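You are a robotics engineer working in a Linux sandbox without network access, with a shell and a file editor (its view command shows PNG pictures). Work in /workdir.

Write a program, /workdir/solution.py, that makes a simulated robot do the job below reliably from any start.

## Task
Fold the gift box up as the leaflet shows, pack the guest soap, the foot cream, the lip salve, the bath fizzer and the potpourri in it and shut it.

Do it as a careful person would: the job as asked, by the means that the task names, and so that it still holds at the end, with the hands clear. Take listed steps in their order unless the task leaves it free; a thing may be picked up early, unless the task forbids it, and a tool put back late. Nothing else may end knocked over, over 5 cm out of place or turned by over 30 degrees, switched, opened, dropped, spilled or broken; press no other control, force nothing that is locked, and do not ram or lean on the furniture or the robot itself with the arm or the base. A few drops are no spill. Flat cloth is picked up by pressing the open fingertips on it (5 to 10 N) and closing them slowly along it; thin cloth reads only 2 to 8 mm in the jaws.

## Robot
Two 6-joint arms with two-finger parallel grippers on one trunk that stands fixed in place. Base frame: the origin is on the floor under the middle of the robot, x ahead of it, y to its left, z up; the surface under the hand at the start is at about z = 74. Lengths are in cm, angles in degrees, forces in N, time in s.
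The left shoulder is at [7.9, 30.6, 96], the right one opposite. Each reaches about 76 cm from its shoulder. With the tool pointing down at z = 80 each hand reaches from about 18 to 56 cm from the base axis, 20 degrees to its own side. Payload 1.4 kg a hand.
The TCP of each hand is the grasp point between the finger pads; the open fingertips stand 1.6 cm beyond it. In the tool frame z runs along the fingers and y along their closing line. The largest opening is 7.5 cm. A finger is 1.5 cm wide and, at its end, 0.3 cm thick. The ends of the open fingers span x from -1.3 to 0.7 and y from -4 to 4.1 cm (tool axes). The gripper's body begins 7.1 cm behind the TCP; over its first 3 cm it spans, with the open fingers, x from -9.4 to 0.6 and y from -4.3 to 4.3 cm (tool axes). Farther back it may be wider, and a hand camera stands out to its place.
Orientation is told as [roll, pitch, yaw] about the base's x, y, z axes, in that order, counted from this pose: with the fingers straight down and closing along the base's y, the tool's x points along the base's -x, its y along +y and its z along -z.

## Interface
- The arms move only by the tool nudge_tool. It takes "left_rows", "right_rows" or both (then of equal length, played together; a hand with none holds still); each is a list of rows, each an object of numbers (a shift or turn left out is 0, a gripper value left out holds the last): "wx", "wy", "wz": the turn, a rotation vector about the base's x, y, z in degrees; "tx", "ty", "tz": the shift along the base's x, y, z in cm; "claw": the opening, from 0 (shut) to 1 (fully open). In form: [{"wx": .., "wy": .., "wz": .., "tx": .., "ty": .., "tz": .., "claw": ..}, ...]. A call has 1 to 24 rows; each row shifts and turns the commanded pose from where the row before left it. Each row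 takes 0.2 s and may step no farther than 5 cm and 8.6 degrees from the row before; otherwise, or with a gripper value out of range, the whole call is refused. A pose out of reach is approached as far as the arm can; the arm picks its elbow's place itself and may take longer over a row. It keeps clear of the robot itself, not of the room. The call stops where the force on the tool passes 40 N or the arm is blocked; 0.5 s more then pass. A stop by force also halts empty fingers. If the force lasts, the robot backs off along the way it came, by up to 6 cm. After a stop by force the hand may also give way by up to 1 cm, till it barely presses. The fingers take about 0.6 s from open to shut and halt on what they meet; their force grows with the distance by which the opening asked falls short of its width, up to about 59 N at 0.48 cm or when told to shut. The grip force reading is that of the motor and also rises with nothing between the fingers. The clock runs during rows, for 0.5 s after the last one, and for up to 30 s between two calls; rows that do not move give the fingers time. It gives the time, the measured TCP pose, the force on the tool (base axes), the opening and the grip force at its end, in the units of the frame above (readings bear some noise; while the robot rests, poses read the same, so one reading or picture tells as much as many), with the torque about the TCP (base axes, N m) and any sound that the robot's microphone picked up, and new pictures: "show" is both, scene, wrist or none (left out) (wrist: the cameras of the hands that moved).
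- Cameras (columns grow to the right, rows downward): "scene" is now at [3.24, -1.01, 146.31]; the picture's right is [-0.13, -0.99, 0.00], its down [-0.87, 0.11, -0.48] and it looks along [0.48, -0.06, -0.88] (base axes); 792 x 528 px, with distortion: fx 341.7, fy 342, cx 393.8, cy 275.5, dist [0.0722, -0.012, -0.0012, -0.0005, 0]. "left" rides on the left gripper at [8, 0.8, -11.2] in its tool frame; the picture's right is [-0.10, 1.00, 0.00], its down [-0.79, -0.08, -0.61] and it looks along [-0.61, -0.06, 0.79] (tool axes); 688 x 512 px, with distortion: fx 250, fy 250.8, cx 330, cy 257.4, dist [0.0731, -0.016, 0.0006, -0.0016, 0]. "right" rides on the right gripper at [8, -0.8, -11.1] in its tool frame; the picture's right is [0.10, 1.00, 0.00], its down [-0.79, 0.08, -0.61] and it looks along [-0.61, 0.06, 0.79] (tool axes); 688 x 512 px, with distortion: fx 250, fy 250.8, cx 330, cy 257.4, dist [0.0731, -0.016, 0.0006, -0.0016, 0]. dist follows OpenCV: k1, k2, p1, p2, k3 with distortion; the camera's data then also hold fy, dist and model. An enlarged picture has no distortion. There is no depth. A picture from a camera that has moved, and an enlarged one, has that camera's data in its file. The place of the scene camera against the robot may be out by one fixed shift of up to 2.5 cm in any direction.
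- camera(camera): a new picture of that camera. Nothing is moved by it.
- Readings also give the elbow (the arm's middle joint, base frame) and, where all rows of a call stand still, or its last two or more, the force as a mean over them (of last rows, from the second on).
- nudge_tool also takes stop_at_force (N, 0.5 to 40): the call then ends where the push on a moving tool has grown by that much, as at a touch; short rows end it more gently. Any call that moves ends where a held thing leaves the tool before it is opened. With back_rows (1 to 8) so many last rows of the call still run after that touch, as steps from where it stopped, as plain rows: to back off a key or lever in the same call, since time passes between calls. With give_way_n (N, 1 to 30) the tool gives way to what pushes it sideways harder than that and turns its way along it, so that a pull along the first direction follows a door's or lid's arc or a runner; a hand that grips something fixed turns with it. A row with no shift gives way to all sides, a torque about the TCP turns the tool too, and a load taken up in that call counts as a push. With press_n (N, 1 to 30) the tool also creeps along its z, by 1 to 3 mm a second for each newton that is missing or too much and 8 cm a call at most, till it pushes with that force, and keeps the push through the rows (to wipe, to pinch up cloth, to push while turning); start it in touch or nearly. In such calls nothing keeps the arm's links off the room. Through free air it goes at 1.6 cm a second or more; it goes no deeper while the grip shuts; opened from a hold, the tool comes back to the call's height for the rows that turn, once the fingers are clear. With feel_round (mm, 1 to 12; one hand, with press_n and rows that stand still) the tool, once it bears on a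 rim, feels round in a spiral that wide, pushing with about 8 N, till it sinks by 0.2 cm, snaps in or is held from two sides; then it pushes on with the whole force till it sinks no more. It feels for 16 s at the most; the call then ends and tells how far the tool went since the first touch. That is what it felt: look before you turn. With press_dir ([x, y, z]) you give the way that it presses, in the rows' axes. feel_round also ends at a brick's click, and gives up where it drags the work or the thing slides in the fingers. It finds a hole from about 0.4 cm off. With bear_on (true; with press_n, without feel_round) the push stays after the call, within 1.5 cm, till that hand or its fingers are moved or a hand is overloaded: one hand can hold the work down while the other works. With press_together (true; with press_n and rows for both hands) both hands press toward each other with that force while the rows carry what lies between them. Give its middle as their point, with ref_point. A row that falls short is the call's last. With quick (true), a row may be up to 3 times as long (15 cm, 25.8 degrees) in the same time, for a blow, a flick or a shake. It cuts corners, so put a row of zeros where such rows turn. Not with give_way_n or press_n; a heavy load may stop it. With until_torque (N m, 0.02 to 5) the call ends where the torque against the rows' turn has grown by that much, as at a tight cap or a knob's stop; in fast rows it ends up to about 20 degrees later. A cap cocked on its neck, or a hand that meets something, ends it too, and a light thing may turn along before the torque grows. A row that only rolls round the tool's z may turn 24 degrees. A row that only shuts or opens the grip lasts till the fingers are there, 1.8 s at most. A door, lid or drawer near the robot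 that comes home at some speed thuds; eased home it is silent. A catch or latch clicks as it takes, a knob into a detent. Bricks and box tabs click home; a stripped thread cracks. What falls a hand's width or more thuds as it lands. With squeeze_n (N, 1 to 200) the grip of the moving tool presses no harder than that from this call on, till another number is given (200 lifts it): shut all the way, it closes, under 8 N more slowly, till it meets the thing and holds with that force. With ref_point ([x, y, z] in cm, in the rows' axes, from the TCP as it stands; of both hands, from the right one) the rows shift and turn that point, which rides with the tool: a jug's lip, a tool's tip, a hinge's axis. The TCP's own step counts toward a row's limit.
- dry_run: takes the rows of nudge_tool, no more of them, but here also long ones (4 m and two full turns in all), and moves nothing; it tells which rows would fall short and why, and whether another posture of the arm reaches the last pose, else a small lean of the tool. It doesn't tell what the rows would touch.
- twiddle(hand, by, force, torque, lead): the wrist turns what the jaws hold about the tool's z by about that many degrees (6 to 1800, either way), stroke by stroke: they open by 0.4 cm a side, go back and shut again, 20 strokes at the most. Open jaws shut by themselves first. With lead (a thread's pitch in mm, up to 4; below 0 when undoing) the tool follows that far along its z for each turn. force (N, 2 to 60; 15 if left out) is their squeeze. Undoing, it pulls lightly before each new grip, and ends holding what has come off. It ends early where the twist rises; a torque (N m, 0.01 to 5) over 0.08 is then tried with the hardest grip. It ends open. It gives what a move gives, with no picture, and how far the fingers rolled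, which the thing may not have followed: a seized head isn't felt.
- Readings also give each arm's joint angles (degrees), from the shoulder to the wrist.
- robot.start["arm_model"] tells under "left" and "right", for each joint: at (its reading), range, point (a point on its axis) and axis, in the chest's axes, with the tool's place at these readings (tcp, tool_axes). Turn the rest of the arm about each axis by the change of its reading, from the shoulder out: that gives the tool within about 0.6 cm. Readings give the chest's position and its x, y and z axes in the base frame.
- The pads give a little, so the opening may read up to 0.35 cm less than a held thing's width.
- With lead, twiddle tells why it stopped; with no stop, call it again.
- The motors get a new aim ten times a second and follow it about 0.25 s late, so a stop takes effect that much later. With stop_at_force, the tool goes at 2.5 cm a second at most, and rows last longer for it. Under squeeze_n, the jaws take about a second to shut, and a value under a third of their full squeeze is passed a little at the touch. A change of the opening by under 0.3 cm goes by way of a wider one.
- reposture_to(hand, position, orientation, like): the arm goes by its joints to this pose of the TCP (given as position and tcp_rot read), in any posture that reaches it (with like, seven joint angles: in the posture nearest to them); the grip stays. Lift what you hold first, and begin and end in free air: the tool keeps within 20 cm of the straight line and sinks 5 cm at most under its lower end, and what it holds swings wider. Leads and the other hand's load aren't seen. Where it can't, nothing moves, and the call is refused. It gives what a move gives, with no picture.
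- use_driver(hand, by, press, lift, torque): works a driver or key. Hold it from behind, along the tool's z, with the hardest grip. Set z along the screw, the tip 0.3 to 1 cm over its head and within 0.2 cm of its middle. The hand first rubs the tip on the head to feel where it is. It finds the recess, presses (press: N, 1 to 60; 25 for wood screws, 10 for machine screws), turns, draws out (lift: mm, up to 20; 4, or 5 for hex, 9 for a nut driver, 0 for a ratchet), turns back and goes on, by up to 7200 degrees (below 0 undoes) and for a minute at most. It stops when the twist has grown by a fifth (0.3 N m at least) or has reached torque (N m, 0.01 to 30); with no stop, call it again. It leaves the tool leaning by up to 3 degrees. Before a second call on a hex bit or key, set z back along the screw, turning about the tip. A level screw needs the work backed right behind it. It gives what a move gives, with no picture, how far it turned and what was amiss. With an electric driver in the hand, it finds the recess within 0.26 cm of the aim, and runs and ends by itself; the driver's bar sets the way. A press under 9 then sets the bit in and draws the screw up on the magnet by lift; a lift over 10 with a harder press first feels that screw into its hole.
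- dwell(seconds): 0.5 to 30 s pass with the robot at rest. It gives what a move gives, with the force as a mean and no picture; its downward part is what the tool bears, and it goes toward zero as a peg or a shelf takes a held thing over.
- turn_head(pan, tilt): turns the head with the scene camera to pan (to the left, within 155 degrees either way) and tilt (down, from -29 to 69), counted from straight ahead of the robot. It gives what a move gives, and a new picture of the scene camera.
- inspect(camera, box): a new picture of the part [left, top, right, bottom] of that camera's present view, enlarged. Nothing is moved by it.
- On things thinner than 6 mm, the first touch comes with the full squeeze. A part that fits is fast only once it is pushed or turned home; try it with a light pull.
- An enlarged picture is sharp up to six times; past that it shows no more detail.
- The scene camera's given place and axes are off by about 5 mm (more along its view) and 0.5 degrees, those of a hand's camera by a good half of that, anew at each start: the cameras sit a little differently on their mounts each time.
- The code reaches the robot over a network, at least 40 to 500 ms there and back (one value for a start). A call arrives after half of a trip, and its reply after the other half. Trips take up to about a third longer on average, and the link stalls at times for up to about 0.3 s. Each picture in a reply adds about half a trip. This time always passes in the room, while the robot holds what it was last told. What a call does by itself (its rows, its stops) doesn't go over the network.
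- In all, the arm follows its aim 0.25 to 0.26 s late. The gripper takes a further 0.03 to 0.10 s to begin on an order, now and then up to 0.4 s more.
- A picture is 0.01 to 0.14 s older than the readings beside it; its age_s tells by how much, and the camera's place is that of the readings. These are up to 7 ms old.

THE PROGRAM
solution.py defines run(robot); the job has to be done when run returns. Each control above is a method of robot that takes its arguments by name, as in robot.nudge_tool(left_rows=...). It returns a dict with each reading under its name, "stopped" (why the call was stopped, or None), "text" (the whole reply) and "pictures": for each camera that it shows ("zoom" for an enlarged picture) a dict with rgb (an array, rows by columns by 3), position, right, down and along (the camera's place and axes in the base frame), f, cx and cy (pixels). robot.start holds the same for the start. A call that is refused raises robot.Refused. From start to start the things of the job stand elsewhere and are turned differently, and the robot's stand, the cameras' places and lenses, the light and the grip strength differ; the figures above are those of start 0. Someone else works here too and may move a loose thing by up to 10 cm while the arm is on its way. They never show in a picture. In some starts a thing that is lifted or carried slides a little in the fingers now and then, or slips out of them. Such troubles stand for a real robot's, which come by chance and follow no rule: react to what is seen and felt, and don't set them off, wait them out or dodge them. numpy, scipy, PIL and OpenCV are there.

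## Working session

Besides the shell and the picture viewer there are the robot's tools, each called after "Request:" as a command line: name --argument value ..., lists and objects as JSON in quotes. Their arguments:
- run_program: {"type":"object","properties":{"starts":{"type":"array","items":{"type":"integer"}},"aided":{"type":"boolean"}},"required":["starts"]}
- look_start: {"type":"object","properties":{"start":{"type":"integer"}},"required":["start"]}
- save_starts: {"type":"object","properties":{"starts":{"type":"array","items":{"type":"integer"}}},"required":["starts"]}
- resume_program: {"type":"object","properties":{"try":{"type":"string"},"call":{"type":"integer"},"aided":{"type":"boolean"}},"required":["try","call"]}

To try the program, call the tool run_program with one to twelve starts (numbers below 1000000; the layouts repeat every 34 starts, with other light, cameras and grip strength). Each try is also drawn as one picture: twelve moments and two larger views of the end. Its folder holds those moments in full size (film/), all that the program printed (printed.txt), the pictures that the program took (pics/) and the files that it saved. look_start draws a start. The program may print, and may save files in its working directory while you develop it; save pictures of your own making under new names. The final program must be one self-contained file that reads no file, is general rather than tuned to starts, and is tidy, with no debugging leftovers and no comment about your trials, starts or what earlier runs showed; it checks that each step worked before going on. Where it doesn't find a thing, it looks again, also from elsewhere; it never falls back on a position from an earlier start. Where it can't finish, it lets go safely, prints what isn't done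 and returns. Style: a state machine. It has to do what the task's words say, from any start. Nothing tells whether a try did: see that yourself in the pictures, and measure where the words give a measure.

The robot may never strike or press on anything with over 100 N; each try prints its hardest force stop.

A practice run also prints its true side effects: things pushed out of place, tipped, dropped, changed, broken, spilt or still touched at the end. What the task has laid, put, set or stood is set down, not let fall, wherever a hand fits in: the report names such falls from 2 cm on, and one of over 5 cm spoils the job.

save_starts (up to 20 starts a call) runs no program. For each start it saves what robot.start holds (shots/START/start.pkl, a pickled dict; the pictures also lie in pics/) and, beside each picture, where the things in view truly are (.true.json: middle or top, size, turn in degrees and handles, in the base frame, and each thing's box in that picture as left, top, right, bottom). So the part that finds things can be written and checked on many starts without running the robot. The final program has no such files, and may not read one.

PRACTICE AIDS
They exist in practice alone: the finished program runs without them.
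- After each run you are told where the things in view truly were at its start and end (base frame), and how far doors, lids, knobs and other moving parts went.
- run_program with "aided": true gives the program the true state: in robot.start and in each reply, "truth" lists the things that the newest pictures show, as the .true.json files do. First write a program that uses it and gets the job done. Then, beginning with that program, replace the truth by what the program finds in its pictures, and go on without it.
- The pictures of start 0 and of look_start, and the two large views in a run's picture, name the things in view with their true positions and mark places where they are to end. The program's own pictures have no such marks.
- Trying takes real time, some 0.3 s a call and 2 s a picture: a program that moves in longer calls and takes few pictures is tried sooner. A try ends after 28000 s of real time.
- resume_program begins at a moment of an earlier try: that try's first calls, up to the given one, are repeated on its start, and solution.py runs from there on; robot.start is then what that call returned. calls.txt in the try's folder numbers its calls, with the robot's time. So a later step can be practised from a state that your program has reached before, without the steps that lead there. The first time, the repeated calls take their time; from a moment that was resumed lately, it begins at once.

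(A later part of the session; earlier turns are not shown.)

```bash
cd /workdir && sed -n '/=== lid/,$p' runs/057_start1/log.txt | cut -c1-220
```

```text
=== lid call 343 t 687
[345] LOOK [35.8 1.2 2.3] err [0.4 0.3 0.3] share 0.79
[346] take_front:179 r[-1.9 -8.9 9.] e[0.1 -0.1 0.] F[0 -1 2] w4.96 izzer[40.6 -11.9 75.]85
[347] grip:107 r[-2. -8.9 2.1] e[0. -0. -0.2] F[2 0 2] w0.86 box[35.4 0.6 2.]
[348] carry:102 r[-1.1 -9.1 2.2] e[0. -0.1 -0.1] F[-2 -2 1] w0.86 box[36.3 0.6 1.]
[349] check_lid:269 r[-2.1 -8.9 2.] e[-0.1 -0.1 -0.3] F[-2 -2 6] w0.86 box[36.3 0.6 0.]
[351] LOOK [36.7 0.9 0.8] err [0.4 0.3 0.8] share 0.70
MEAS bw:0/-0? lid:0/0? Nw:2/1? Fw:6/1? flap:0/0?
[352] raise_lid:185 l[1.2 34.3 7.5] e[-0.8 0.3 -0.4] F[0 0 3] w7.48
[353] raise_lid:186 l[1.4 34.4 2.7] e[-0.7 0.4 0.1] F[-2 0 8] w7.46
[354] raise_lid:189 r[-1.8 -9.3 3.3] e[0.1 -0.2 -0.1] F[2 3 -2] w0.90 box[36.5 0.3 0.]t9 top=81 bw=20 lid=-4
[355] raise_lid:190 l[1.9 31.8 2.5] e[-0.1 1.8 -0.] r[3 0 -1] F[0 2 2] w7.48 box[36.4 0.2 0.]t8 bw=18
[356] raise_lid:191 l[1.4 31.1 3.4] e[-0.7 0.5 -0.6] F[0 -1 -3] w7.48 r[-1.9 -8.9 2.2] e[-0.1 -0.1 -0.1] F[0 -1 10] w0.86 box[36.7 0.3 0.] bw=3 lid=3
[357] raise_lid:197 l[1.2 26.6 14.3] e[-0.9 -0.1 -0.3] F[-1 0 -2] w7.50 box[36.7 0.2 -1.]t1 bw=13 lid=22 flap=2
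[358] grip:107 l[1.2 26.8 15.] e[-0.8 0. -0.5] F[2 1 0] w0.20 box[36.7 0.3 -1.]t1 in=99 bw=16 lid=32 flap=5
[359] raise_lid:206 l[1. 5.6 21.4] e[-1. 3.2 -1.7] r[7 3 -1] F[-7 14 -11] w0.20 box[36.9 1.8 -1.]t9 top=85 in=96 bw=38 lid=96 flap=-12
[361] raise_lid:207 box[36.9 1.7 -1.]t8 bw=41 lid=90
[362] raise_lid:208 l[0.8 9. 20.2] e[-1.2 1.7 -1.6] r[4 4 0] F[3 -5 2] w0.20 box[36.7 1.4 0.]t3 top=81 in=99 bw=21 lid=93 flap=-4
[364] raise_lid:209 box[36.7 1.3 0.]t3
[365] raise_lid:210 l[0.7 17.4 21.5] e[-1.3 0.6 -1.] r[1 3 -1] F[1 -1 -2] w0.20 box[36.6 1.3 0.]t4 bw=26 lid=62
[366] release:120 l[-0.5 18. 26.7] e[-0.8 0.3 -0.4] F[0 -1 -2] w4.98 box[36.6 1.3 0.]t3 flap=0
=== lid call 366 t 744
[367] leave_lid:278 l[-4.7 29.9 27.7] e[-1. 0.2 -0.4] F[4 -1 1] w4.98 box[36.6 1.3 0.]t2
[368] park:59 l[21.2 45.1 24.6] e[-0.8 0.1 -0.4] F[-3 -3 -2] w4.98 Fbe=80
[369] LOOK [37.1 1.5 0.4] err [0.5 0.2 0.4] share 0.62
MEAS bw:13/26? lid:36/62? Nw:-3/1? Fw:1/1? flap:5/0?
=== wings call 369 t 748
[370] park:59 l[21.2 45.2 24.6] e[-0.8 0.2 -0.4] F[-1 -2 -2] w4.98 box[36.6 1.2 0.]t2
[371] LOOK [37.1 1.4 0.3] err [0.5 0.2 0.3] share 0.60
MEAS bw:12/26? lid:37/62? Nw:-3/1? Fw:0/1? flap:4/0?
[372] turn_wing:225 l[10.8 30.3 18.8] e[-0.4 0.4 -0.3] r[1 -3 0] MISS[-17 49 53 86 50 -18] F[-12 -4 -4] w6.00 box[36.6 1.1 0.]t2
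[373] turn_wing:226 l[10.4 22.7 9.8] e[-0.8 0.4 -0.7] F[5 3 0] w6.00 box[36.6 1.1 0.]t1 bw=9 lid=45
[374] grip:107 l[10.3 22.3 10.] e[-0.9 -0. -0.5] F[5 2 1] w0.20 bw=6 lid=43
[375] turn_wing:228 l[3.9 20.8 11.5] e[-1.8 0.7 -1.1] r[7 2 22] MISS[6 6 126 28 62 -116] F[7 3 1] w0.22 box[35.7 1.7 5.]t1 lid=52 Fw=132 flap=-12
[377] turn_wing:229
[378] turn_wing:230 l[7.9 20.7 12.2] e[-0.4 1.3 -0.8] r[5 -1 -1] F[-6 1 -2] w0.20 box[36.5 1.2 0.]t2 bw=17 lid=35 Fw=90 flap=-1
[379] release:120 l[7.5 26.7 21.7] e[-0.8 0.2 -0.4] F[-7 -3 -2] w1.52 box[36.4 1.2 0.]t1 Fw=78
=== wings call 379 t 788
[380] leave_lid:278 l[3.3 38.6 22.5] e[-1. 0.1 -0.6] r[5 -4 3] MISS[-28 22 79 86 56 -115] F[5 3 1] w1.52 box[36.4 1.1 0.]t1
[382] LOOK [36.9 1.4 0.4] err [0.5 0.3 0.4] share 0.56
MEAS bw:13/17? lid:27/35? Nw:-2/1? Fw:78/78? flap:3/-1?
[383] turn_wing:225 l[8.1 31. 18.5] e[-0.7 0.4 -0.3] MISS[-19 37 73 86 43 -103] F[-6 -2 -1] w5.96
[384] turn_wing:226 l[8.1 22.2 11.] e[-0.7 0.4 -0.5] F[3 3 -1] w5.96 box[36.5 1.1 0.]t1 bw=8 lid=37
[385] grip:107 l[8.3 22.1 10.8] e[-0.6 0.3 -0.6] F[5 2 0] w0.22 box[36.4 1.1 0.]t1
[386] turn_wing:228 l[3.7 23.5 9.7] e[-1.7 1.4 -1.5] r[7 2 34] MISS[-2 2 142 7 53 -116] F[5 7 2] w0.28 box[35.5 1.6 6.]t1 bw=0 lid=44 Fw=136 flap=-8
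[387] turn_wing:229 box[35.5 1.5 6.]t1
[388] turn_wing:230 l[8.1 24. 10.1] e[-0.2 2.4 -1.5] r[7 -1 -1] F[-6 0 -1] w0.20 box[36.5 1.1 0.]t3 bw=21 lid=12 Fw=90 flap=-1
[389] release:120 l[7.5 30.6 18.6] e[-0.8 0.2 -0.5] F[-6 -4 -1] w1.52 box[36.4 1.1 0.]t1 Fw=81
=== wings call 389 t 828
[391] LOOK [36.9 1.4 0.3] err [0.5 0.3 0.3] share 0.55
MEAS bw:11/21? lid:15/12? Nw:-11/1? Fw:83/81? flap:-3/-1?
[392] turn_wing:225 l[-11.8 36.3 10.9] e[-0.7 0.3 -0.1] r[-2 -12 -4] MISS[-60 40 118 84 60 116] F[0 -1 1] w6.00 !!["row 23 (row 23: the arm would meet the robot's body; short by 0.6 cm and 5.0 degrees)"]
PRINT wings: an arm falls short
[393] back_off:38 l[-11.8 36.3 10.9] e[-0. 0. 0.] F[0 -2 1] w6.00 r[-2. -8.8 2.1] e[-0.1 0.4 -0.2] F[-1 -1 11] w0.86
[394] release:120 l[-11.8 40.7 13.1] e[0.1 -0.2 0.1] r[5 -2 5] MISS[-67 34 113 86 64 111] F[0 2 -3] w7.48
[395] rise:56 l[-12. 40.5 14.1] e[-0.1 -0.4 0.1] r[7 -2 6] MISS[-68 30 114 86 64 112] F[1 4 -2] w7.48 box[36.4 1. 0.]t1
[396] back_off:38 l[-12. 40.5 14.1] e[-0.1 -0.4 0.1] r[7 -2 6] MISS[-68 30 114 86 64 112] F[2 3 -2] w7.48 r[-2. -8.8 2.1] e[-0. 0.4 -0.2] F[-1 1 9] w0.86
[397] release:120 r[-4.1 -9. 6.7] e[0.3 0.1 0.1] F[3 2 -1] w2.86 box[36.4 1. 0.]
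[400] park:59 r[22.3 -44.9 25.1] e[0.3 0.1 0.1] F[-1 2 -5] w2.86 bw=3 lid=25
=== wings call 400 t 862
[402] LOOK [36.9 1.3 0.4] err [0.5 0.3 0.4] share 0.71
[403] take_front:179 r[-1.7 -8.8 9.1] e[0.3 0. 0.1] F[3 2 2] w4.96
[404] grip:107 r[-1.7 -8.7 2.4] e[0.3 0.1 0.1] F[2 1 3] w0.86 box[36.4 0.9 0.]
[405] carry:102 r[-1.6 -8.9 2.4] e[0.3 0.2 0.1] F[1 1 2] w0.86
[406] check_lid:269 r[-1.9 -8.6 2.2] e[0.1 0.2 -0.1] F[0 2 10] w0.86 box[36.5 0.9 0.]
[408] LOOK [36.9 1.2 0.4] err [0.4 0.3 0.4] share 0.57
MEAS bw:7/3? lid:20/25? Nw:-3/1? Fw:83/81? flap:-3/-1?
[409] turn_wing:225 l[-11.3 35.6 11.8] e[-0.1 -0.1 0.5] r[-4 -11 -4] MISS[-60 38 120 84 60 116] F[1 0 2] w6.00 box[36.5 0.9 0.]t1 !!["row 23 (row 23: the arm would meet the robot's body; short by 0.5 cm and 5.0 degrees)"
PRINT wings: an arm falls short
[410] back_off:38 l[-11.3 35.6 11.9] e[-0. -0. 0.1] F[0 -2 2] w6.00 r[-1.7 -8.8 2.3] e[0.2 0.2 -0.] F[0 2 9] w0.86
[411] release:120 l[-11.2 40.2 13.7] e[0.1 -0. -0.] r[7 -2 6] MISS[-66 31 115 86 62 113] F[2 1 -3] w7.48
[412] rise:56 l[-11.2 40.3 14.] e[0.1 0.1 -0.] r[7 -2 6] MISS[-66 30 115 86 62 113] F[2 3 -2] w7.48 box[36.5 0.8 0.]t1
[413] back_off:38 l[-11.3 40.3 14.] e[0.1 0.1 -0.] r[7 -2 6] MISS[-66 30 115 86 62 113] F[2 3 -1] w7.48 r[-1.8 -8.8 2.3] e[0.2 0.2 -0.] F[0 2 7] w0.86
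[414] release:120 r[-4. -9. 6.6] e[0.4 0. 0.] F[4 3 -2] w2.86 box[36.5 0.8 0.]
=== wings call 417 t 906
[419] LOOK [36.9 1.1 0.3] err [0.4 0.3 0.3] share 0.70
[420] take_front:179 r[-1.6 -8.8 9.1] e[0.4 0. 0.1] F[3 2 2] w4.96 izzer[40.4 -11.7 75.]89
[421] grip:107 r[-1.7 -8.9 2.3] e[0.3 -0. -0.] F[-1 -2 2] w0.86 box[36.5 0.5 0.]
[422] carry:102 r[-1.7 -8.9 2.2] e[0.2 0. -0.1] F[1 -1 3] w0.86
[423] check_lid:269 r[-1.9 -8.9 2.1] e[0.1 -0. -0.2] F[0 -3 9] w0.86
[425] LOOK [37. 0.8 0.] err [0.5 0.3 0.] share 0.56
MEAS bw:8/3? lid:19/25? Nw:-5/1? Fw:83/81? flap:3/-1?
[426] turn_wing:225 l[-11.2 35.7 11.8] e[-0. -0. 0.4] r[-4 -11 -4] MISS[-59 38 120 84 59 116] F[-1 0 -1] w6.00 !!["row 23 (row 23: the arm would meet the robot's body; short by 0.5 cm and 5.0 degrees)"]
PRINT wings: an arm falls short
[427] back_off:38 l[-11.2 35.7 11.8] e[-0. 0. 0.] F[-1 -2 2] w6.00 r[-1.9 -8.7 2.1] e[0.1 -0. -0.2] F[-1 0 8] w0.86
[428] release:120 l[-11.1 40.2 13.8] e[0.1 -0.1 0.1] r[7 -3 6] MISS[-65 31 115 86 62 113] F[2 1 -3] w7.48
[429] rise:56 l[-11.2 40.3 14.] e[0.1 0. 0.] r[8 -3 6] MISS[-65 30 115 86 62 114] F[3 3 -1] w7.48
[430] back_off:38 l[-11.2 40.3 14.] e[0.1 0. 0.] r[8 -3 6] MISS[-65 30 115 86 62 114] F[1 2 -2] w7.48 r[-1.8 -8.6 2.2] e[0.1 0. -0.1] F[-2 -1 10] w0.86
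[431] release:120 r[-4.2 -8.6 6.6] e[0.3 0.1 0.] F[2 2 -2] w2.86 in=98
=== END wings call 434 t 950 Ns=89 Fs=89 Nfe=90 Ffe=90 Nbe=88 Fbe=80 fw=90 top=82 in=98 bw=3 lid=26 Nw=1 Fw=81 flap=-1
```

```bash
cd /workdir && cat motion.py bench.py
```

```text
"""Folds the gift box, packs it and shuts it. Lengths are in cm, angles in degrees, forces in N."""
import itertools
import re

import cv2
import numpy as np
from scipy.ndimage import map_coordinates
from scipy.optimize import least_squares
from scipy.spatial.distance import cdist
from scipy.spatial.transform import Rotation

X, Y, UP = np.eye(3)
ZERO = np.zeros(3)
TOOL_DOWN = np.diag([-1., 1., -1.])
TIP = np.array([-0.3, 0., 1.6])
CAMERA = np.array([8.3, 0., -12.8])
OPEN = 7.5
TRUNK = 19.5
JOINTS = [0, 1, 3, 4, 5, 6]
JOINT_STIFFNESS = np.array([80., 80., 80., 10., 10., 10.])
JOINT_LAG = np.array([.23, .58, .54, .42, .42, .4])
JOINT_SAG = np.array([0., 0., .2, -.12, 0., 0.])
ARM_ERRORS = np.array([.7, 1, 1, 2.5, 1.5, 2.5, 1.2, 1.2, 1.2, .5, .5, .3, .3, .3])


class Trouble(Exception):
    """A step did not go as planned."""


def unit(vector):
    return np.asarray(vector, float) / np.linalg.norm(vector)


def turn(vector):
    """Rotation matrix of a rotation vector."""
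    return Rotation.from_rotvec(np.radians(vector)).as_matrix()


def turn_of(matrix):
    return np.degrees(Rotation.from_matrix(matrix).as_rotvec())


def cosd(angle):
    return np.cos(np.radians(angle))


def sind(angle):
    return np.sin(np.radians(angle))


def bearing(vector):
    return np.degrees(np.arctan2(vector[1], vector[0]))


def between(first, second, angle):
    """The first of two axes turned toward the second."""
    return first * cosd(angle) + second * sind(angle)


def grid(xs, ys, z):
    return np.array([(x, y, z) for x in xs for y in ys], float)


def tool_axes(along, camera_side):
    """Tool orientation with the fingers along one vector and the hand camera toward the other."""
    z = unit(along)
    x = unit(camera_side - z * (z @ camera_side))
    return np.column_stack([x, np.cross(z, x), z])


# ---------------------------------------------------------------- moving

class Chain:
    """Kinematics of one arm, given by its joints' axes and its fingertips in one posture."""

    def __init__(self, q, points, axes, tip, R, limits):
        self.q, self.points, self.axes, self.tip, self.R, self.limits = q, points, axes, tip, R, limits
        self.cross = [np.cross(np.eye(3), axis) for axis in axes]
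        self.root = points[0]

    def corrected(self, errors):
        """The chain with offsets of its six joints, a shift and a tilt of its root and a shift of its fingertips."""
        offsets, shift, tilt, tip_shift = np.split(errors, [6, 9, 11])
        tilt = turn([*tilt, 0])
        points = self.root + shift + (np.vstack([self.points, self.tip + self.R @ tip_shift]) - self.root) @ tilt.T
        return Chain(self.q - offsets, points[:6], self.axes @ tilt.T, points[6], tilt @ self.R, self.limits)

    def forward(self, q):
        """Fingertip, tool axes, and each joint's axis and place."""
        R, shift, axes, points = np.eye(3), ZERO, [], []
        for axis, point, K, angle in zip(self.axes, self.points, self.cross, np.radians(q - self.q)):
            axes.append(R @ axis)
            points.append(R @ point + shift)
            R = R @ (np.eye(3) + np.sin(angle) * K + (1 - np.cos(angle)) * K @ K)
            shift = points[-1] - R @ point
        return R @ self.tip + shift, R @ self.R, np.array(axes), np.array(points)

    def inverse(self, tip, R, q):
        """Joint angles near q for a pose, and how far it is missed. The place counts for more than the turn."""
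        low, high = self.limits + [[2], [-2]]
        q = np.clip(q, low, high)
        for _ in range(50):
            at, turned, axes, points = self.forward(q)
            error = np.r_[tip - at, 3 * np.radians(turn_of(R @ turned.T))]
            J = np.vstack([np.cross(axes, at - points).T, 3 * axes.T])
            for _ in range(2):
                step = np.degrees(np.linalg.solve(J.T @ J + .3 * np.eye(6), J.T @ error))
                J[:, ((q <= low) & (step < 0)) | ((q >= high) & (step > 0))] = 0
            if abs(step).max() < .02:
                break
            q = np.clip(q + step * min(1, 12 / abs(step).max()), low, high)
        return q, np.linalg.norm(error[:3]) + 4 * np.linalg.norm(error[3:])

    def posture(self, tip, R):
        """Like inverse, but from neutral postures."""
        return min((self.inverse(tip, R, np.array([bearing(tip - self.root), 30, 85, 50, 90, roll]))
                    for roll in (-60, 60)), key=lambda found: found[1])


class Arm:
    """One arm: the pose wanted of its fingertips, the command that yields it, and its readings."""

    def __init__(self, start, name):
        model, chest = start['arm_model'][name], np.array(start['chest position'])
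        self.name, self.side = name, 1 if name == 'left' else -1
        limits = np.array(model['range'], float)[JOINTS].T
        limits[0, 2] = 15
        R = Rotation.from_matrix(np.array(model['tool_axes']).T).as_matrix()
        self.told = self.chain = Chain(np.array(model['at'])[JOINTS], np.array(model['point'])[JOINTS] + chest,
                                       np.array([unit(axis) for axis in np.array(model['axis'])[JOINTS]]),
                                       model['tcp'] + chest + R @ TIP, R, limits)
        self.camera_shift, self.holds = ZERO, False
        self.read(start)
        self.width = min(OPEN, self.opening)
        self.restart()

    def read(self, reply):
        self.told_R = Rotation.from_euler('xyz', reply[self.name + '_tcp_rot'], degrees=True).as_matrix() @ TOOL_DOWN
        self.told_tip = reply[self.name + '_position'] + self.told_R @ TIP
        self.seen_q = np.array(reply[self.name + '_joint angles'])[JOINTS]
        self.seen_tip, self.seen_R = self.chain.forward(self.seen_q)[:2]
        self.opening = reply[self.name + '_grip_width']

    def halt(self):
        """Take the measured pose as the commanded one, as the robot does at a stop."""
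        self.command = self.told_tip - self.told_R @ TIP, self.told_R

    def restart(self):
        """Take the measured pose as the wanted one too."""
        self.halt()
        self.q, self.tip, self.R = self.seen_q, self.seen_tip, self.seen_R
        self.force, self.heading = ZERO, np.zeros(6)

    def calibrate(self, views):
        """Fit the chain's errors to true poses (joint angles, fingertip, tool axes). Tells whether they agree."""
        def misses(errors):
            chain = self.told.corrected(errors)
            poses = [(chain.forward(q), tip, R) for q, tip, R in views]
            return np.ravel([np.r_[(pose[0] - tip) / .12, turn_of(pose[1] @ R.T) / .3] for pose, tip, R in poses])

        if len(views) < 4:
            return False
        errors = least_squares(lambda e: np.r_[misses(e), e / ARM_ERRORS], 0 * ARM_ERRORS, loss='soft_l1', f_scale=2, max_nfev=12).x
        self.chain = self.told.corrected(errors)
        self.tip, self.R = self.chain.forward(self.q)[:2]
        return np.median(abs(misses(errors))) < 2.5

    def outward(self, point):
        """The level direction from the shoulder to a point."""
        return unit((point - self.chain.root) * [1, 1, 0])

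    def reaches(self, tip, R):
        """Whether the hand gets there with some reach to spare, clear of the robot's trunk."""
        if (tip + R @ CAMERA)[0] < TRUNK + 1 or (tip - 14 * R[:, 2])[0] < TRUNK + 4:
            return False
        tip = tip + 1.5 * self.outward(tip)
        return np.linalg.norm((tip - 20 * R[:, 2] - self.chain.root)[:2]) < 56 and self.chain.posture(tip, R)[1] < .06

    def row(self, q, width, force):
        """The row that brings the soft joints to q while the fingertips exert this force."""
        self.heading = np.clip(self.heading + (q - self.q) / .3, -1, 1)
        self.q = q
        tip, _, axes, points = self.chain.forward(q)
        spring = np.degrees(np.cross(axes, tip - points) @ force / 100 / JOINT_STIFFNESS)
        aim = np.clip(q + spring + JOINT_LAG * self.heading - JOINT_SAG, *(self.told.limits + [[.7], [-.7]]))
        tip, R = self.told.forward(aim)[:2]
        shift, spin = tip - R @ TIP - self.command[0], turn_of(R @ self.command[1].T)
        share = 1 / max(1, np.linalg.norm(shift) / 4.9, np.linalg.norm(spin) / 8.5)
        self.command = self.command[0] + share * shift, turn(share * spin) @ self.command[1]
        values = [*share * shift, *share * spin, np.clip(width / OPEN, 0, 1)]
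        return dict(zip(('tx', 'ty', 'tz', 'wx', 'wy', 'wz', 'claw'), map(float, values)))


class Aim:
    """A way point of one hand. What is left out stays as it is."""

    def __init__(self, tip=None, R=None, width=None, force=None):
        self.values = tip, R, width, force

    def resolve(self, arm):
        now = arm.tip, arm.R, arm.width, arm.force
        return [old if new is None else np.array(new, float) for new, old in zip(self.values, now)]


STAY = Aim()


class Body:
    """Moves the two arms."""

    def __init__(self, robot):
        self.robot, self.reply, self.heard = robot, robot.start, ''
        self.arms = [Arm(robot.start, name) for name in ('left', 'right')]

    def move(self, paths, step=2., swing=7., **options):
        """Straight lines through the way points {arm: [Aim, ...]}, at most step cm and swing degrees a row."""
        plan = {arm: [] for arm in paths}
        for aims in itertools.zip_longest(*paths.values(), fillvalue=STAY):
            goals = {arm: aim.resolve(arm) for arm, aim in zip(paths, aims)}
            count = max(max(np.linalg.norm(tip - arm.tip) / step, np.linalg.norm(turn_of(R @ arm.R.T)) / swing,
                            np.linalg.norm(force - arm.force) / 4, 1) for arm, (tip, R, _, force) in goals.items())
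            count = int(np.ceil(count - 1e-6))
            for arm, (tip, R, width, force) in goals.items():
                spin, q = turn_of(R @ arm.R.T), plan[arm][-1][0] if plan[arm] else arm.q
                for t in np.arange(1, count + 1) / count:
                    q = arm.chain.inverse(arm.tip + (tip - arm.tip) * t, turn(spin * t) @ arm.R, q)[0]
                    plan[arm].append((q, arm.width + (width - arm.width) * t, arm.force + (force - arm.force) * t))
                arm.tip, arm.R, arm.width, arm.force = tip, R, width, force
        self.send(plan, options)

    def travel(self, aims, **options):
        """Through free air by the joints, to {arm: Aim}, never lower than the lower end."""
        goals = {arm: aim.resolve(arm) for arm, aim in aims.items()}
        ends = {arm: arm.chain.posture(*goal[:2])[0] for arm, goal in goals.items()}
        count = 2
        for arm, end in ends.items():
            poses = [arm.chain.forward(q)[:2] for q in np.linspace(arm.q, end, 9)]
            for (a, A), (b, B) in zip(poses, poses[1:]):
                count = max(count, 8 * np.linalg.norm(b - a) / 3.8, 8 * np.linalg.norm(turn_of(B @ A.T)) / 7.5)
        plan = {arm: [] for arm in aims}
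        for arm, (tip, R, width, _) in goals.items():
            floor = min(arm.tip[2], tip[2])
            for q in np.linspace(arm.q, ends[arm], int(np.ceil(count)) + 1)[1:]:
                at, turned = arm.chain.forward(q)[:2]
                if at[2] < floor:
                    q = arm.chain.inverse(np.r_[at[:2], floor], turned, q)[0]
                plan[arm].append((q, width, ZERO))
            arm.tip, arm.R, arm.width, arm.force = tip, R, width, ZERO
        self.send(plan, options)
        for arm in aims:
            if np.linalg.norm(arm.seen_tip - arm.chain.forward(arm.q)[0]) > 1.5 or abs(arm.seen_q - arm.q).max() > 4:
                arm.restart()
                self.move({arm: [Aim(*goals[arm][:2])]})

    def send(self, plan, options):
        """Play {arm: [(joint angles, width, force), ...]}. Card that slides off a finger which only pushes it is no reason to stop."""
        while any(plan.values()):
            rows = {arm.name + '_rows': [arm.row(*step) for step in steps[:24]] for arm, steps in plan.items()}
            self.hear(self.robot.nudge_tool(**rows, **options))
            stop, done = self.reply['stopped'], 24
            if stop:
                for arm in self.arms:
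                    arm.halt()
            if stop and 'left the tool' in stop and not any(arm.holds and arm.name + ' hand' in stop for arm in self.arms):
                count, done = max(map(len, plan.values())), int(re.search(r'\d+|$', stop)[0] or 24)
                plan = {arm: plan.get(arm, count * [(arm.q, arm.width, arm.force)]) for arm in self.arms}
                plan = {arm: steps + steps[-1:] for arm, steps in plan.items()}
            elif stop or any('out of reach' in key for key in self.reply):
                for arm in plan:
                    arm.restart()
                raise Trouble(stop or 'an arm falls short')
            plan = {arm: steps[done:] for arm, steps in plan.items()}

    def wait(self, seconds):
        self.hear(self.robot.dwell(seconds=seconds))

    def hear(self, reply):
        self.reply = reply
        self.heard += reply.get('heard') or ''
        for arm in self.arms:
            arm.read(reply)
from sight import *


# ---------------------------------------------------------------- the bench

TRAY = [name for name in PANELS if name.endswith(('base', 'side', 'ear', 'front', 'top', 'inner'))]


class Bench:
    """What is known of the things on the table, and the moves and looks that all steps share."""

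    def __init__(self, robot):
        self.robot, self.body = robot, Body(robot)
        self.eyes = Eyes(self.body)
        self.move, self.travel, self.wait = self.body.move, self.body.travel, self.body.wait
        self.box = self.edge = self.fore = self.aft = self.picture = None
        self.angles = dict.fromkeys(PANELS, 0)
        self.items = [Item('potpourri', (5, 4.5, 2), (.02, .3), (.08, 1), (4.3, 4.7), X),
                      Item('bath fizzer', (4.8, 4.8, 2), (-1, -.07), (.02, 1), (-4.4, 4.6)),
                      Item('lip salve', (4.2, 4.2, 1.7), (.27, 1), (-.2, .1), (-1, -.1), top_only=True),
                      Item('guest soap', (5.8, 4, 2), (-1, -.06), (-1, -.08), (4.8, -3.3), Y),
                      Item('foot cream', (7.8, 3, 2), (-.03, .16), (-1, -.28), (-2.8, -4.9), X)]

    def station(self, x, y=0):
        """The box standing square at x, and by y toward the side of its lid."""
        return Frame(x, y * self.box.hand, 0, self.box.hand)

    def stands_at(self, goal, reach, swing):
        off = self.box.place - goal.place
        return np.hypot(*off[:2]) < reach and abs(off[2]) < swing

    def look(self):
        """Find the box again; where that fails, look wider."""
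        shape = Shape(self.angles)
        names = TRAY if self.angles['back'] else PANELS
        for spread, margin in ((3, 28), (12, 70)):
            self.picture = self.eyes.close(self.box.at(shape.edges()), margin)
            steps = np.arange(-spread, spread + .1, .75)
            box = self.picture.search(self.box, shape, steps, 3 * steps, .6, names)[0]
            box, share = self.picture.locate(box, shape, (1, .5, .3), names)
            if share > .35:
                self.box = box
                return
        raise Trouble('the box is not to be seen')

    def measure(self, ranges):
        """Take the angles of hinges that hang together, {hinge: (low, high)}, from the last look."""
        choices = [np.arange(low, high + 1, 3) for low, high in ranges.values()]
        for slack in (.35, .03):
            choices = [{**self.angles, **dict(zip(ranges, values))} for values in itertools.product(*choices)]
            self.angles = self.picture.best_angles(self.box, choices, slack)
            choices = [self.angles[name] + np.arange(-6, 7) for name in ranges]

    def rise(self, arm, height):
        """Ease off and lift the hand to at least this height over the table."""
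        self.move({arm: [Aim(force=ZERO), Aim(arm.tip + max(0, TABLE + height - arm.tip[2]) * UP)]}, step=2.5)

    def park(self, *arms):
        self.travel({arm: Aim([22, 45 * arm.side, 99], turn(UP * 45 * arm.side) @ TOOL_DOWN) for arm in arms or self.body.arms})

    def pressing(self, arm, point, camera, aside=0):
        """Shut fingers on the flat card, leaning aside from the other arm, and back as far as it takes to reach."""
        for lean in range(5, 46, 5):
            R = tool_axes(turn(-arm.side * aside * X) @ between(-UP, arm.outward(point), lean), camera)
            if arm.reaches(point, R):
                return point + UP * (CARD / 2 + .9 * abs(R[2, 0])), R
        raise Trouble('the box is out of reach')

    def press(self, poses, force):
        """Set the fingertips down at {arm: (tip, R)} and bear on them."""
        self.travel({arm: Aim(tip + 8 * UP, R, 0) for arm, (tip, R) in poses.items()}, squeeze_n=200)
        self.move({arm: [Aim(tip + UP)] for arm, (tip, _) in poses.items()})
        self.move({arm: [Aim(tip), Aim(force=force)] for arm, (tip, _) in poses.items()}, step=.4)

    def hold(self, arm, x, y, aside, force):
        """Hold the box down."""
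        self.press({arm: self.pressing(arm, self.box.at([x, y, 0]), -X, aside)}, self.box.axes @ force)

    def slide(self, goal):
        """Slide the card to the goal under a fingertip of each hand, making up for what they slip."""
        def over(arm, point):
            return self.pressing(arm, np.r_[point[:2], TABLE], 2 * arm.side * Y - X)

        points = {self.fore: -11.5 * Y, self.aft: 21 * Y}
        self.press({arm: over(arm, self.box.at(point)) for arm, point in points.items()}, -10 * UP)
        for _ in range(4):
            paths = {}
            for arm, point in points.items():
                shift = goal.at(point) - self.box.at(point)
                pull = 3 * shift / max(2, np.linalg.norm(shift))
                paths[arm] = [Aim(force=pull - 10 * UP), Aim(*over(arm, arm.tip + shift)), STAY]
            self.move(paths, step=1)
            self.box = self.box.moved(.8 * (goal.place - self.box.place))
            self.look()
            if self.stands_at(goal, .7, 2):
                break
        self.move({arm: [Aim(arm.seen_tip, force=ZERO), Aim(arm.seen_tip + 9 * UP)] for arm in points})

    def carry(self, arm, goal):
        """Slide the box, which goes with this hand, to the goal."""
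        spin = turn(UP * (goal.place - self.box.place)[2])
        self.move({arm: [Aim(goal.centre + spin @ (arm.tip - self.box.centre), spin @ arm.R), STAY]}, step=.8, swing=2.5)
        self.box = goal

    def grip(self, arm, aim, low, high):
        """Bring the open jaws over the card and shut them on it."""
        self.move({arm: [aim, STAY, Aim(width=0), STAY, STAY]}, step=1.5, squeeze_n=200)
        self.check_grip(arm, low, high)

    def check_grip(self, arm, low, high, name='card'):
        if arm.opening >= high:
            self.wait(1)
        arm.holds = low < arm.opening < high
        if not arm.holds:
            raise Trouble(f'the {name} is not in the jaws')

    def release(self, arm, width=3, distance=8):
        """Ease off, open the jaws and draw them back."""
        arm.holds = False
        self.move({arm: [Aim(force=ZERO), Aim(width=width), STAY, STAY, Aim(arm.tip - distance * arm.R[:, 2])]})
```

```bash
cd /workdir && cat folding.py
```

```text
from bench import *


# ---------------------------------------------------------------- folding

SIGN = {'near': -1, 'far': 1, 'front': -1, 'back': 1}


class Section:
    """Hand poses in an upright plane across a hinge. Tilt moves the wrist outward, lean toward the camera's side."""

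    def __init__(self, box, out, camera, offset, lean):
        self.box, self.out, self.camera, self.offset, self.lean = box, out, camera, offset, lean

    def way(self, angle):
        return between(self.out, UP, angle)

    def middle(self, point, tilt, width=None, force=None):
        """The middle between the fingertips at the point."""
        back = self.way(90 - tilt)
        return self.box.aim(self.offset + point + back * .9 * sind(self.lean), -between(back, self.camera, self.lean),
                            self.camera, width, force)

    def outer(self, point, tilt, width, force=None, lean=None, twist=0):
        """The corner of the outer fingertip at the point."""
        lean = self.lean if lean is None else lean
        back, camera = self.way(90 - tilt), between(self.camera, self.way(-tilt), twist)
        across, edge = between(self.way(-tilt), -self.camera, twist), between(camera, -back, lean)
        return self.box.aim(self.offset + point + .9 * edge - across * width / 2, -between(back, camera, lean), edge, width, force)

    def inner(self, point, tilt, width, force):
        """The inner fingertip at the point."""
        return self.middle(point + self.way(-tilt) * width / 2, tilt, width, force)


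class Folding(Bench):
    """The strokes that fold the card."""

    def catch(self, arm, section, reach, radius, push):
        """Rock a fingertip under the edge of the flat card. Gives the hand's poses along the arc of that edge."""
        out, rocked = section.out, dict(lean=-5, twist=10)
        start = out * (reach + 1.3)
        self.travel({arm: section.outer(start + 6 * UP, 7, OPEN, **rocked)}, squeeze_n=200)
        self.move({arm: [section.outer(start + UP, 7, OPEN, **rocked)]})
        self.move({arm: [section.outer(start - .2 * UP, 7, OPEN, **rocked), Aim(force=-3 * UP),
                         section.outer(out * (reach - 1) - .2 * UP, 7, OPEN, -2 * UP - push * out, **rocked), STAY]}, step=.4)
        pivot = out * (min(self.box.local(arm.seen_tip) @ out + 3.5, reach) - radius)

        def on_arc(slope, tilt, depth, squeeze, width, force, **pose):
            point = pivot + section.way(slope) * (radius - squeeze) - section.way(90 - tilt) * depth
            return section.outer(point, tilt, width, force, **pose)

        force, slope = .5 * UP - push * out, 90 / radius
        self.move({arm: [on_arc(0, 7, .15, 1, OPEN, force, **rocked), on_arc(slope, 7, .15, 1, OPEN, force, **rocked),
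                         on_arc(slope, 9, .15, 1, OPEN, force, twist=10), on_arc(2 * slope, 12, .15, 1, OPEN, force)]}, step=.6)
        return on_arc

    def lift_side(self, arm, section, slope, tilt):
        """Tip the card up by the edge of a side and take that side in the jaws."""
        on_arc = self.catch(arm, section, SIDE_END, SIDE_END + HALF_WIDTH, 4)
        force, light = UP - 4 * section.out, -2 * section.way(-tilt)
        self.move({arm: [on_arc(20, 14, .3, .5, OPEN, force), on_arc(30, 16, .5, 0, 6, force)]}, step=.8)
        self.move({arm: [on_arc(slope, tilt, 2.6, 0, 3.5, light)]}, step=.8)
        self.move({arm: [on_arc(slope, tilt, 2.6, 0, 0, light), STAY, STAY, STAY]})
        self.check_grip(arm, .06, 2.5)

    def roll_side(self, arm, section, hinge):
        """Turn the side in the jaws over until it keeps its crease, and let it go."""
        def held(angle, lift=0):
            return section.middle(hinge + (CARD + lift) * UP + section.way(angle) * 1.9, 90 - angle, 0, ZERO)

        self.move({arm: [held(77, 3), held(92)]})
        self.move({arm: [held(115), held(137)]})
        self.wait(3)
        self.move({arm: [held(100), held(78, 1.5)]})
        self.release(arm, 2)

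    def take_wall(self, arm, place):
        """Grip a standing side from above."""
        out, angle = SIGN[place] * X, self.angles[place + ' side']
        end = Y if arm is self.aft else -Y
        section = Section(self.box, out, end, ZERO, 22)

        def held(radius, width=None):
            return section.middle(HALF_WIDTH * out + section.way(angle) * radius, 5, width)

        self.travel({arm: held(9, 5)})
        self.grip(arm, held(2.2), .06, .7)

    def push_over(self, arm, place, force):
        """Press a side far inward with a fingertip, so that it springs back to upright."""
        out, end = SIGN[place] * X, SIGN[place] * Y
        section, hinge = Section(self.box, out, end, 4 * end, 15), HALF_WIDTH * out

        def against(angle, push):
            point = hinge + section.way(angle) * 3.4 + section.way(angle - 90) * .15 + .3 * out
            return section.middle(point, 0, 0, push * section.way(angle + 90))

        outside = hinge + out * (WALL * cosd(self.angles[place + ' side']) + 1.8)
        self.travel({arm: section.middle(outside + 8 * UP, 0, 0)})
        self.move({arm: [section.middle(outside + 3.4 * UP, 0), against(90, 2), against(110, 4), against(130, 6),
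                         against(150, force), STAY]}, step=1)
        self.wait(8)
        self.move({arm: [against(150, 4), against(120, 2), against(90, 0), section.middle(hinge + 1.8 * out + 3.4 * UP, 0),
                         section.middle(hinge + 1.8 * out + 10 * UP, 0)]}, step=1.5)

    def turn_ear(self, arm, place, end, top):
        """Grip an ear from above and swing it in to the top angle."""
        out, along = SIGN[place] * X, SIGN[end] * Y
        corner, rest = HALF_WIDTH * out + 8.82 * along, self.angles[f'{place} {end} ear']
        first, radius = (max(rest, 0), 3.7) if place == 'far' else (max(rest, 20), 3)

        def held(angle, height=2.9, width=None, jaws=None):
            return self.box.aim(corner + height * UP + between(along, -out, angle) * radius, -UP,
                                SIGN[place] * between(along, -out, angle if jaws is None else jaws), width)

        self.travel({arm: held(rest - 8, 9, 4.5, first)})
        self.move({arm: [held(rest - 8, 2.9, 4.5, first), STAY]}, step=1.2)
        self.grip(arm, held(first, width=0), .06, .7)
        self.move({arm: [held(angle) for angle in np.linspace(first, top, 12)[1:]]})
        self.wait(3)
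        self.move({arm: [held(angle) for angle in np.linspace(top, 90, 5)[1:]]})
        self.release(arm, 2.5, 7)

    def raise_front(self, arm):
        """Sweep the front wall up and push its inner part over the ears."""
        section = Section(self.box, -Y, -X, .9 * X, 22)
        on_arc = self.catch(arm, section, FRONT_END, FRONT_END - HALF_DEPTH, 5)
        self.move({arm: [on_arc(30, 10, .3, .5, 6, 4 * Y + UP), on_arc(50, 5, .3, 0, 4, 3 * Y + UP)]}, step=.8)
        self.move({arm: [on_arc(70, 0, .3, 0, 3, 2.5 * Y), on_arc(88, 0, .5, 0, 3, 2.5 * Y)]}, step=.8)
        section, hinge = Section(self.box, -Y, -X, ZERO, 0), -HALF_DEPTH * Y

        def over(angle, push):
            rim = .68 * np.clip((angle - 60) / 30, 0, 1)
            point = hinge + WALL * UP + rim * Y + section.way(90 + angle) * (3.8 - rim) + section.way(angle) * .15
            return section.middle(point + 2 * Y, 0, 4, -push * section.way(angle))

        self.move({arm: [over(15, 3), over(30, 5)]}, step=.8)
        self.move({arm: [over(45, 5.5), over(60, 5.5), over(75, 6), over(90, 8)]}, step=.8)
        self.wait(6)
        self.move({arm: [over(60, 2), over(30, 0), over(0, 0), section.middle(hinge - 2.5 * Y + 9 * UP, 0),
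                         section.middle(hinge - 2.5 * Y + 13 * UP, 0)]}, step=1.2)

    def roll_front(self, arm):
        """Draw the creased inner wall down inside the front wall and pinch the two together."""
        section = Section(self.box, -Y, -X, ZERO, 0)

        def at(y, z, tilt, width=5, force=ZERO):
            return section.inner((y - HALF_DEPTH) * Y + z * UP, tilt, width, force)

        self.travel({arm: at(-5.5, 13, 38)}, squeeze_n=200)
        self.move({arm: [at(-5, 7, 38), at(0, 7.2, 38, 5, 1.5 * Y), at(2.8, 6.6, 38, 4.6, 2 * Y - 2 * UP)]}, step=.9)
        self.move({arm: [at(3.6, 5.3, 25, 4.4, -6 * UP), STAY, at(3.5, 3.8, 10, 4, -10 * UP), STAY, at(2.9, 2.8, 5, 3.4, -9 * UP),
                         STAY, at(2, 2.2, 0, 2.4, -6 * UP), STAY]}, step=.4, swing=3)
        self.pinch_front(arm)

    def pinch_front(self, arm):
        """Pinch the two layers of the front wall, then hold them lightly and stroke them down, so that the tabs drop in."""
        def at(tilt, width=None, force=None):
            return self.box.aim([0, -8.85, 2], between(-UP, Y, tilt), -X, width, force)

        self.move({arm: [at(0, 0, -3 * UP), STAY, STAY, STAY]}, step=.4, squeeze_n=200)
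        self.check_grip(arm, .6, 1.3, 'inner wall')
        arm.holds = False
        for tilt in (0, 5, -5):
            if self.body.heard.count('click') < 2:
                self.move({arm: [at(tilt, force=-8 * UP), STAY, STAY, Aim(force=ZERO), STAY]}, swing=2, squeeze_n=14)
        self.release(arm, 4, 10)

    def seat_front(self, arm, force):
        """Press on the rim of the front wall until its tabs go home."""
        self.travel({arm: self.box.aim([0, -8.9, 10], [0, .1, -1], -Y, OPEN)})
        self.move({arm: [self.box.aim([0, -8.9, 6.1])]})
        self.move({arm: [self.box.aim([0, -8.9, 5.2]), Aim(force=-force * UP), STAY]}, step=.4)
        self.rise(arm, 10)

    def take_front(self, arm):
        """Grip the front wall from above."""
        self.travel({arm: self.box.aim([-2, -8.85, 9], between(-UP, X, 30), -X, 5)})
        self.grip(arm, self.box.aim([-2, -8.85, 2.3]), .55, 1.3)

    def raise_lid(self, arm, holder):
        """Tip the box to get a finger under the flap, then crease the back wall and the lid."""
        section = Section(self.box, Y, -X, 2.9 * X, 18)
        self.travel({arm: section.outer((FLAP_END + 1.5) * Y + 6 * UP, 35, OPEN)}, squeeze_n=200)
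        self.move({arm: [section.outer((FLAP_END + 1.5) * Y + .6 * UP, 35, OPEN)]})
        tip, R = holder.tip, holder.R
        pitch, heel = turn(np.cross(self.box.axes @ Y, UP) * 9), self.box.at(-9.3 * Y)
        self.move({holder: [Aim(force=UP), Aim(heel + pitch @ (tip - heel) + UP, pitch @ R), STAY]}, swing=4)
        self.move({arm: [section.outer((FLAP_END - 2.5) * Y + .6 * UP, 35, OPEN)]}, step=1)
        self.move({arm: [section.outer((FLAP_END - 2) * Y + 2 * UP, 35, OPEN)], holder: [Aim(tip, R), Aim(force=-10 * UP)]},
                  step=1, swing=4)

        def under(slope, tilt, width, force):
            return section.outer(11 * Y + section.way(slope) * 24.6 - section.way(90 - tilt) * 2.2, tilt, width, force)

        self.move({arm: [under(20, 35, OPEN, -2 * Y), under(35, 40, OPEN, -2 * Y)]}, step=1.2)
        self.grip(arm, under(45, 40, 0, ZERO), .06, 1.2)
        section = Section(self.box, Y, -X, 2 * X, 20)

        def held(back, lid, force=None):
            hand = min(lid, 100)
            point = HALF_DEPTH * Y + WALL * section.way(back) + 17 * section.way(lid) + 2 * section.way(hand)
            return section.middle(point, 90 - hand, None, force)

        self.move({arm: [held(55, 70), held(75, 90), held(90, 112)]})
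        self.wait(6)
        self.move({arm: [held(65, 112, -6 * section.way(112)), held(42, 108, -7 * section.way(108))]}, step=.8)
        self.wait(4)
        self.move({arm: [held(45, 78, ZERO)]})
        self.release(arm, 5, 5)

    def turn_wing(self, arm, place, top):
        """Grip a wing from the flap's end and swing it in to the top angle."""
        out, rest = SIGN[place] * X, self.angles[place + ' wing']
        first, lift = (max(rest, 0), 5) if place == 'far' else (max(rest, 20), 0)

        def held(angle, distance=12.5, width=None, jaws=None):
            back = self.angles['back'] + lift * max(0, angle - first) / (top - first)
            lid = back + self.angles['lid']
            up_lid, inward = between(Y, UP, lid), between(Y, UP, lid + 90)
            point = 8.2 * out + HALF_DEPTH * Y + WALL * between(Y, UP, back) + distance * up_lid + 3 * between(out, inward, angle)
            return self.box.aim(point, -up_lid, -between(out, inward, angle if jaws is None else jaws), width)

        self.travel({arm: held(rest, 24, 6, first)})
        self.move({arm: [held(rest, 12.5, 6, first), STAY]}, step=1.5)
        self.grip(arm, held(first, width=0), .06, .7)
        self.move({arm: [held(angle) for angle in np.linspace(first, top, 12)[1:]]})
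        self.wait(7)
        self.move({arm: [held(angle) for angle in np.linspace(top, 88, 6)[1:]]})
        self.release(arm, 1.5, 11.5)

    def turn_flap(self, arm, swing):
        """Grip the flap and swing it toward the box."""
        section, back, lid = Section(self.box, Y, -X, ZERO, 15), self.angles['back'], self.angles['back'] + self.angles['lid']

        def held(angle, radius=1.8, width=None):
            sag = 15 * max(0, angle - self.angles['flap']) / (swing - self.angles['flap'])
            point = HALF_DEPTH * Y + WALL * section.way(back - sag) + LID * section.way(lid - sag) + radius * section.way(lid + angle)
            return section.middle(point, 90 - lid - angle, width)

        self.travel({arm: held(self.angles['flap'], 8, 6)})
        self.grip(arm, held(self.angles['flap']), .06, .7)
        self.move({arm: [held(angle) for angle in np.linspace(self.angles['flap'], swing, 6)[1:]]})
        self.angles['flap'] = 50
        self.move({arm: [held(50)]})
        self.release(arm, 3, 6)

    def shut_lid(self):
        """Push the back wall up and the lid down with one hand, while a finger of the other guides the flap in."""
        fore, aft = self.fore, self.aft
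        behind, ahead = Section(self.box, Y, -X, ZERO, 12), Section(self.box, -Y, -X, ZERO, 12)

        def back(y, z, tilt, force=ZERO):
            return behind.middle(y * Y + (z - .3) * UP - behind.way(-tilt) * OPEN / 2, tilt, OPEN, force)

        def front(y, z, tilt, force=ZERO):
            return ahead.middle(y * Y + (z - .2) * UP, tilt, 0, force)

        self.travel({fore: front(-13, 8, 45), aft: back(34, 9, 55)}, squeeze_n=200)
        self.move({fore: [front(-11, 3, 45), front(-9.8, 3, 45)], aft: [back(25, 5, 55), back(22, 3, 55)]})
        self.move({aft: [back(19.8, 2.7, 55), back(16.4, 3.6, 55, -2 * Y), back(13.4, 3.9, 55, -2.5 * Y), back(10, 3.7, 55, -3 * Y - UP)],
                   fore: [STAY, front(-9.8, 3, 45, 2 * Y), STAY, front(-9.8, 3, 45, 3 * Y)]}, step=.8)
        self.move({aft: [back(9.8, 3.7, 41, -3 * Y - 4 * UP), STAY]}, swing=3)
        self.wait(3)
        self.move({fore: [front(-14, 4, 40), front(-13, 7, 0)], aft: [back(9.8, 3.7, 41, -Y - 4 * UP)]})
        self.move({fore: [front(-11, 7, 0), front(-9.7, 6.2, 0, 4 * Y - UP), front(-6.5, 5.7, 10, 6 * Y - UP), STAY],
                   aft: [STAY, back(9.8, 3.7, 41, -4 * Y - UP), back(9.8, 3.7, 41, -6 * Y - UP)]}, step=.5)
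        self.move({aft: [back(9.8, 3.7, 18, -5 * Y - 10 * UP), STAY]}, swing=2)
        self.move({fore: [front(-10, 6.5, 10), front(-10, 11, 10), front(-6.5, 11, 20)], aft: [back(9.8, 3.7, 18, -Y - 8 * UP)]})
        self.move({fore: [front(-6.5, 5.4, 20, -8 * UP), STAY]}, step=.6)
        self.wait(5)
        self.move({aft: [back(9.8, 3.7, 18), back(12.4, 7, 24), back(14, 14, 24)]})
        self.move({fore: [front(-6.5, 5.4, 20), front(-6.5, 14, 20)]})
```

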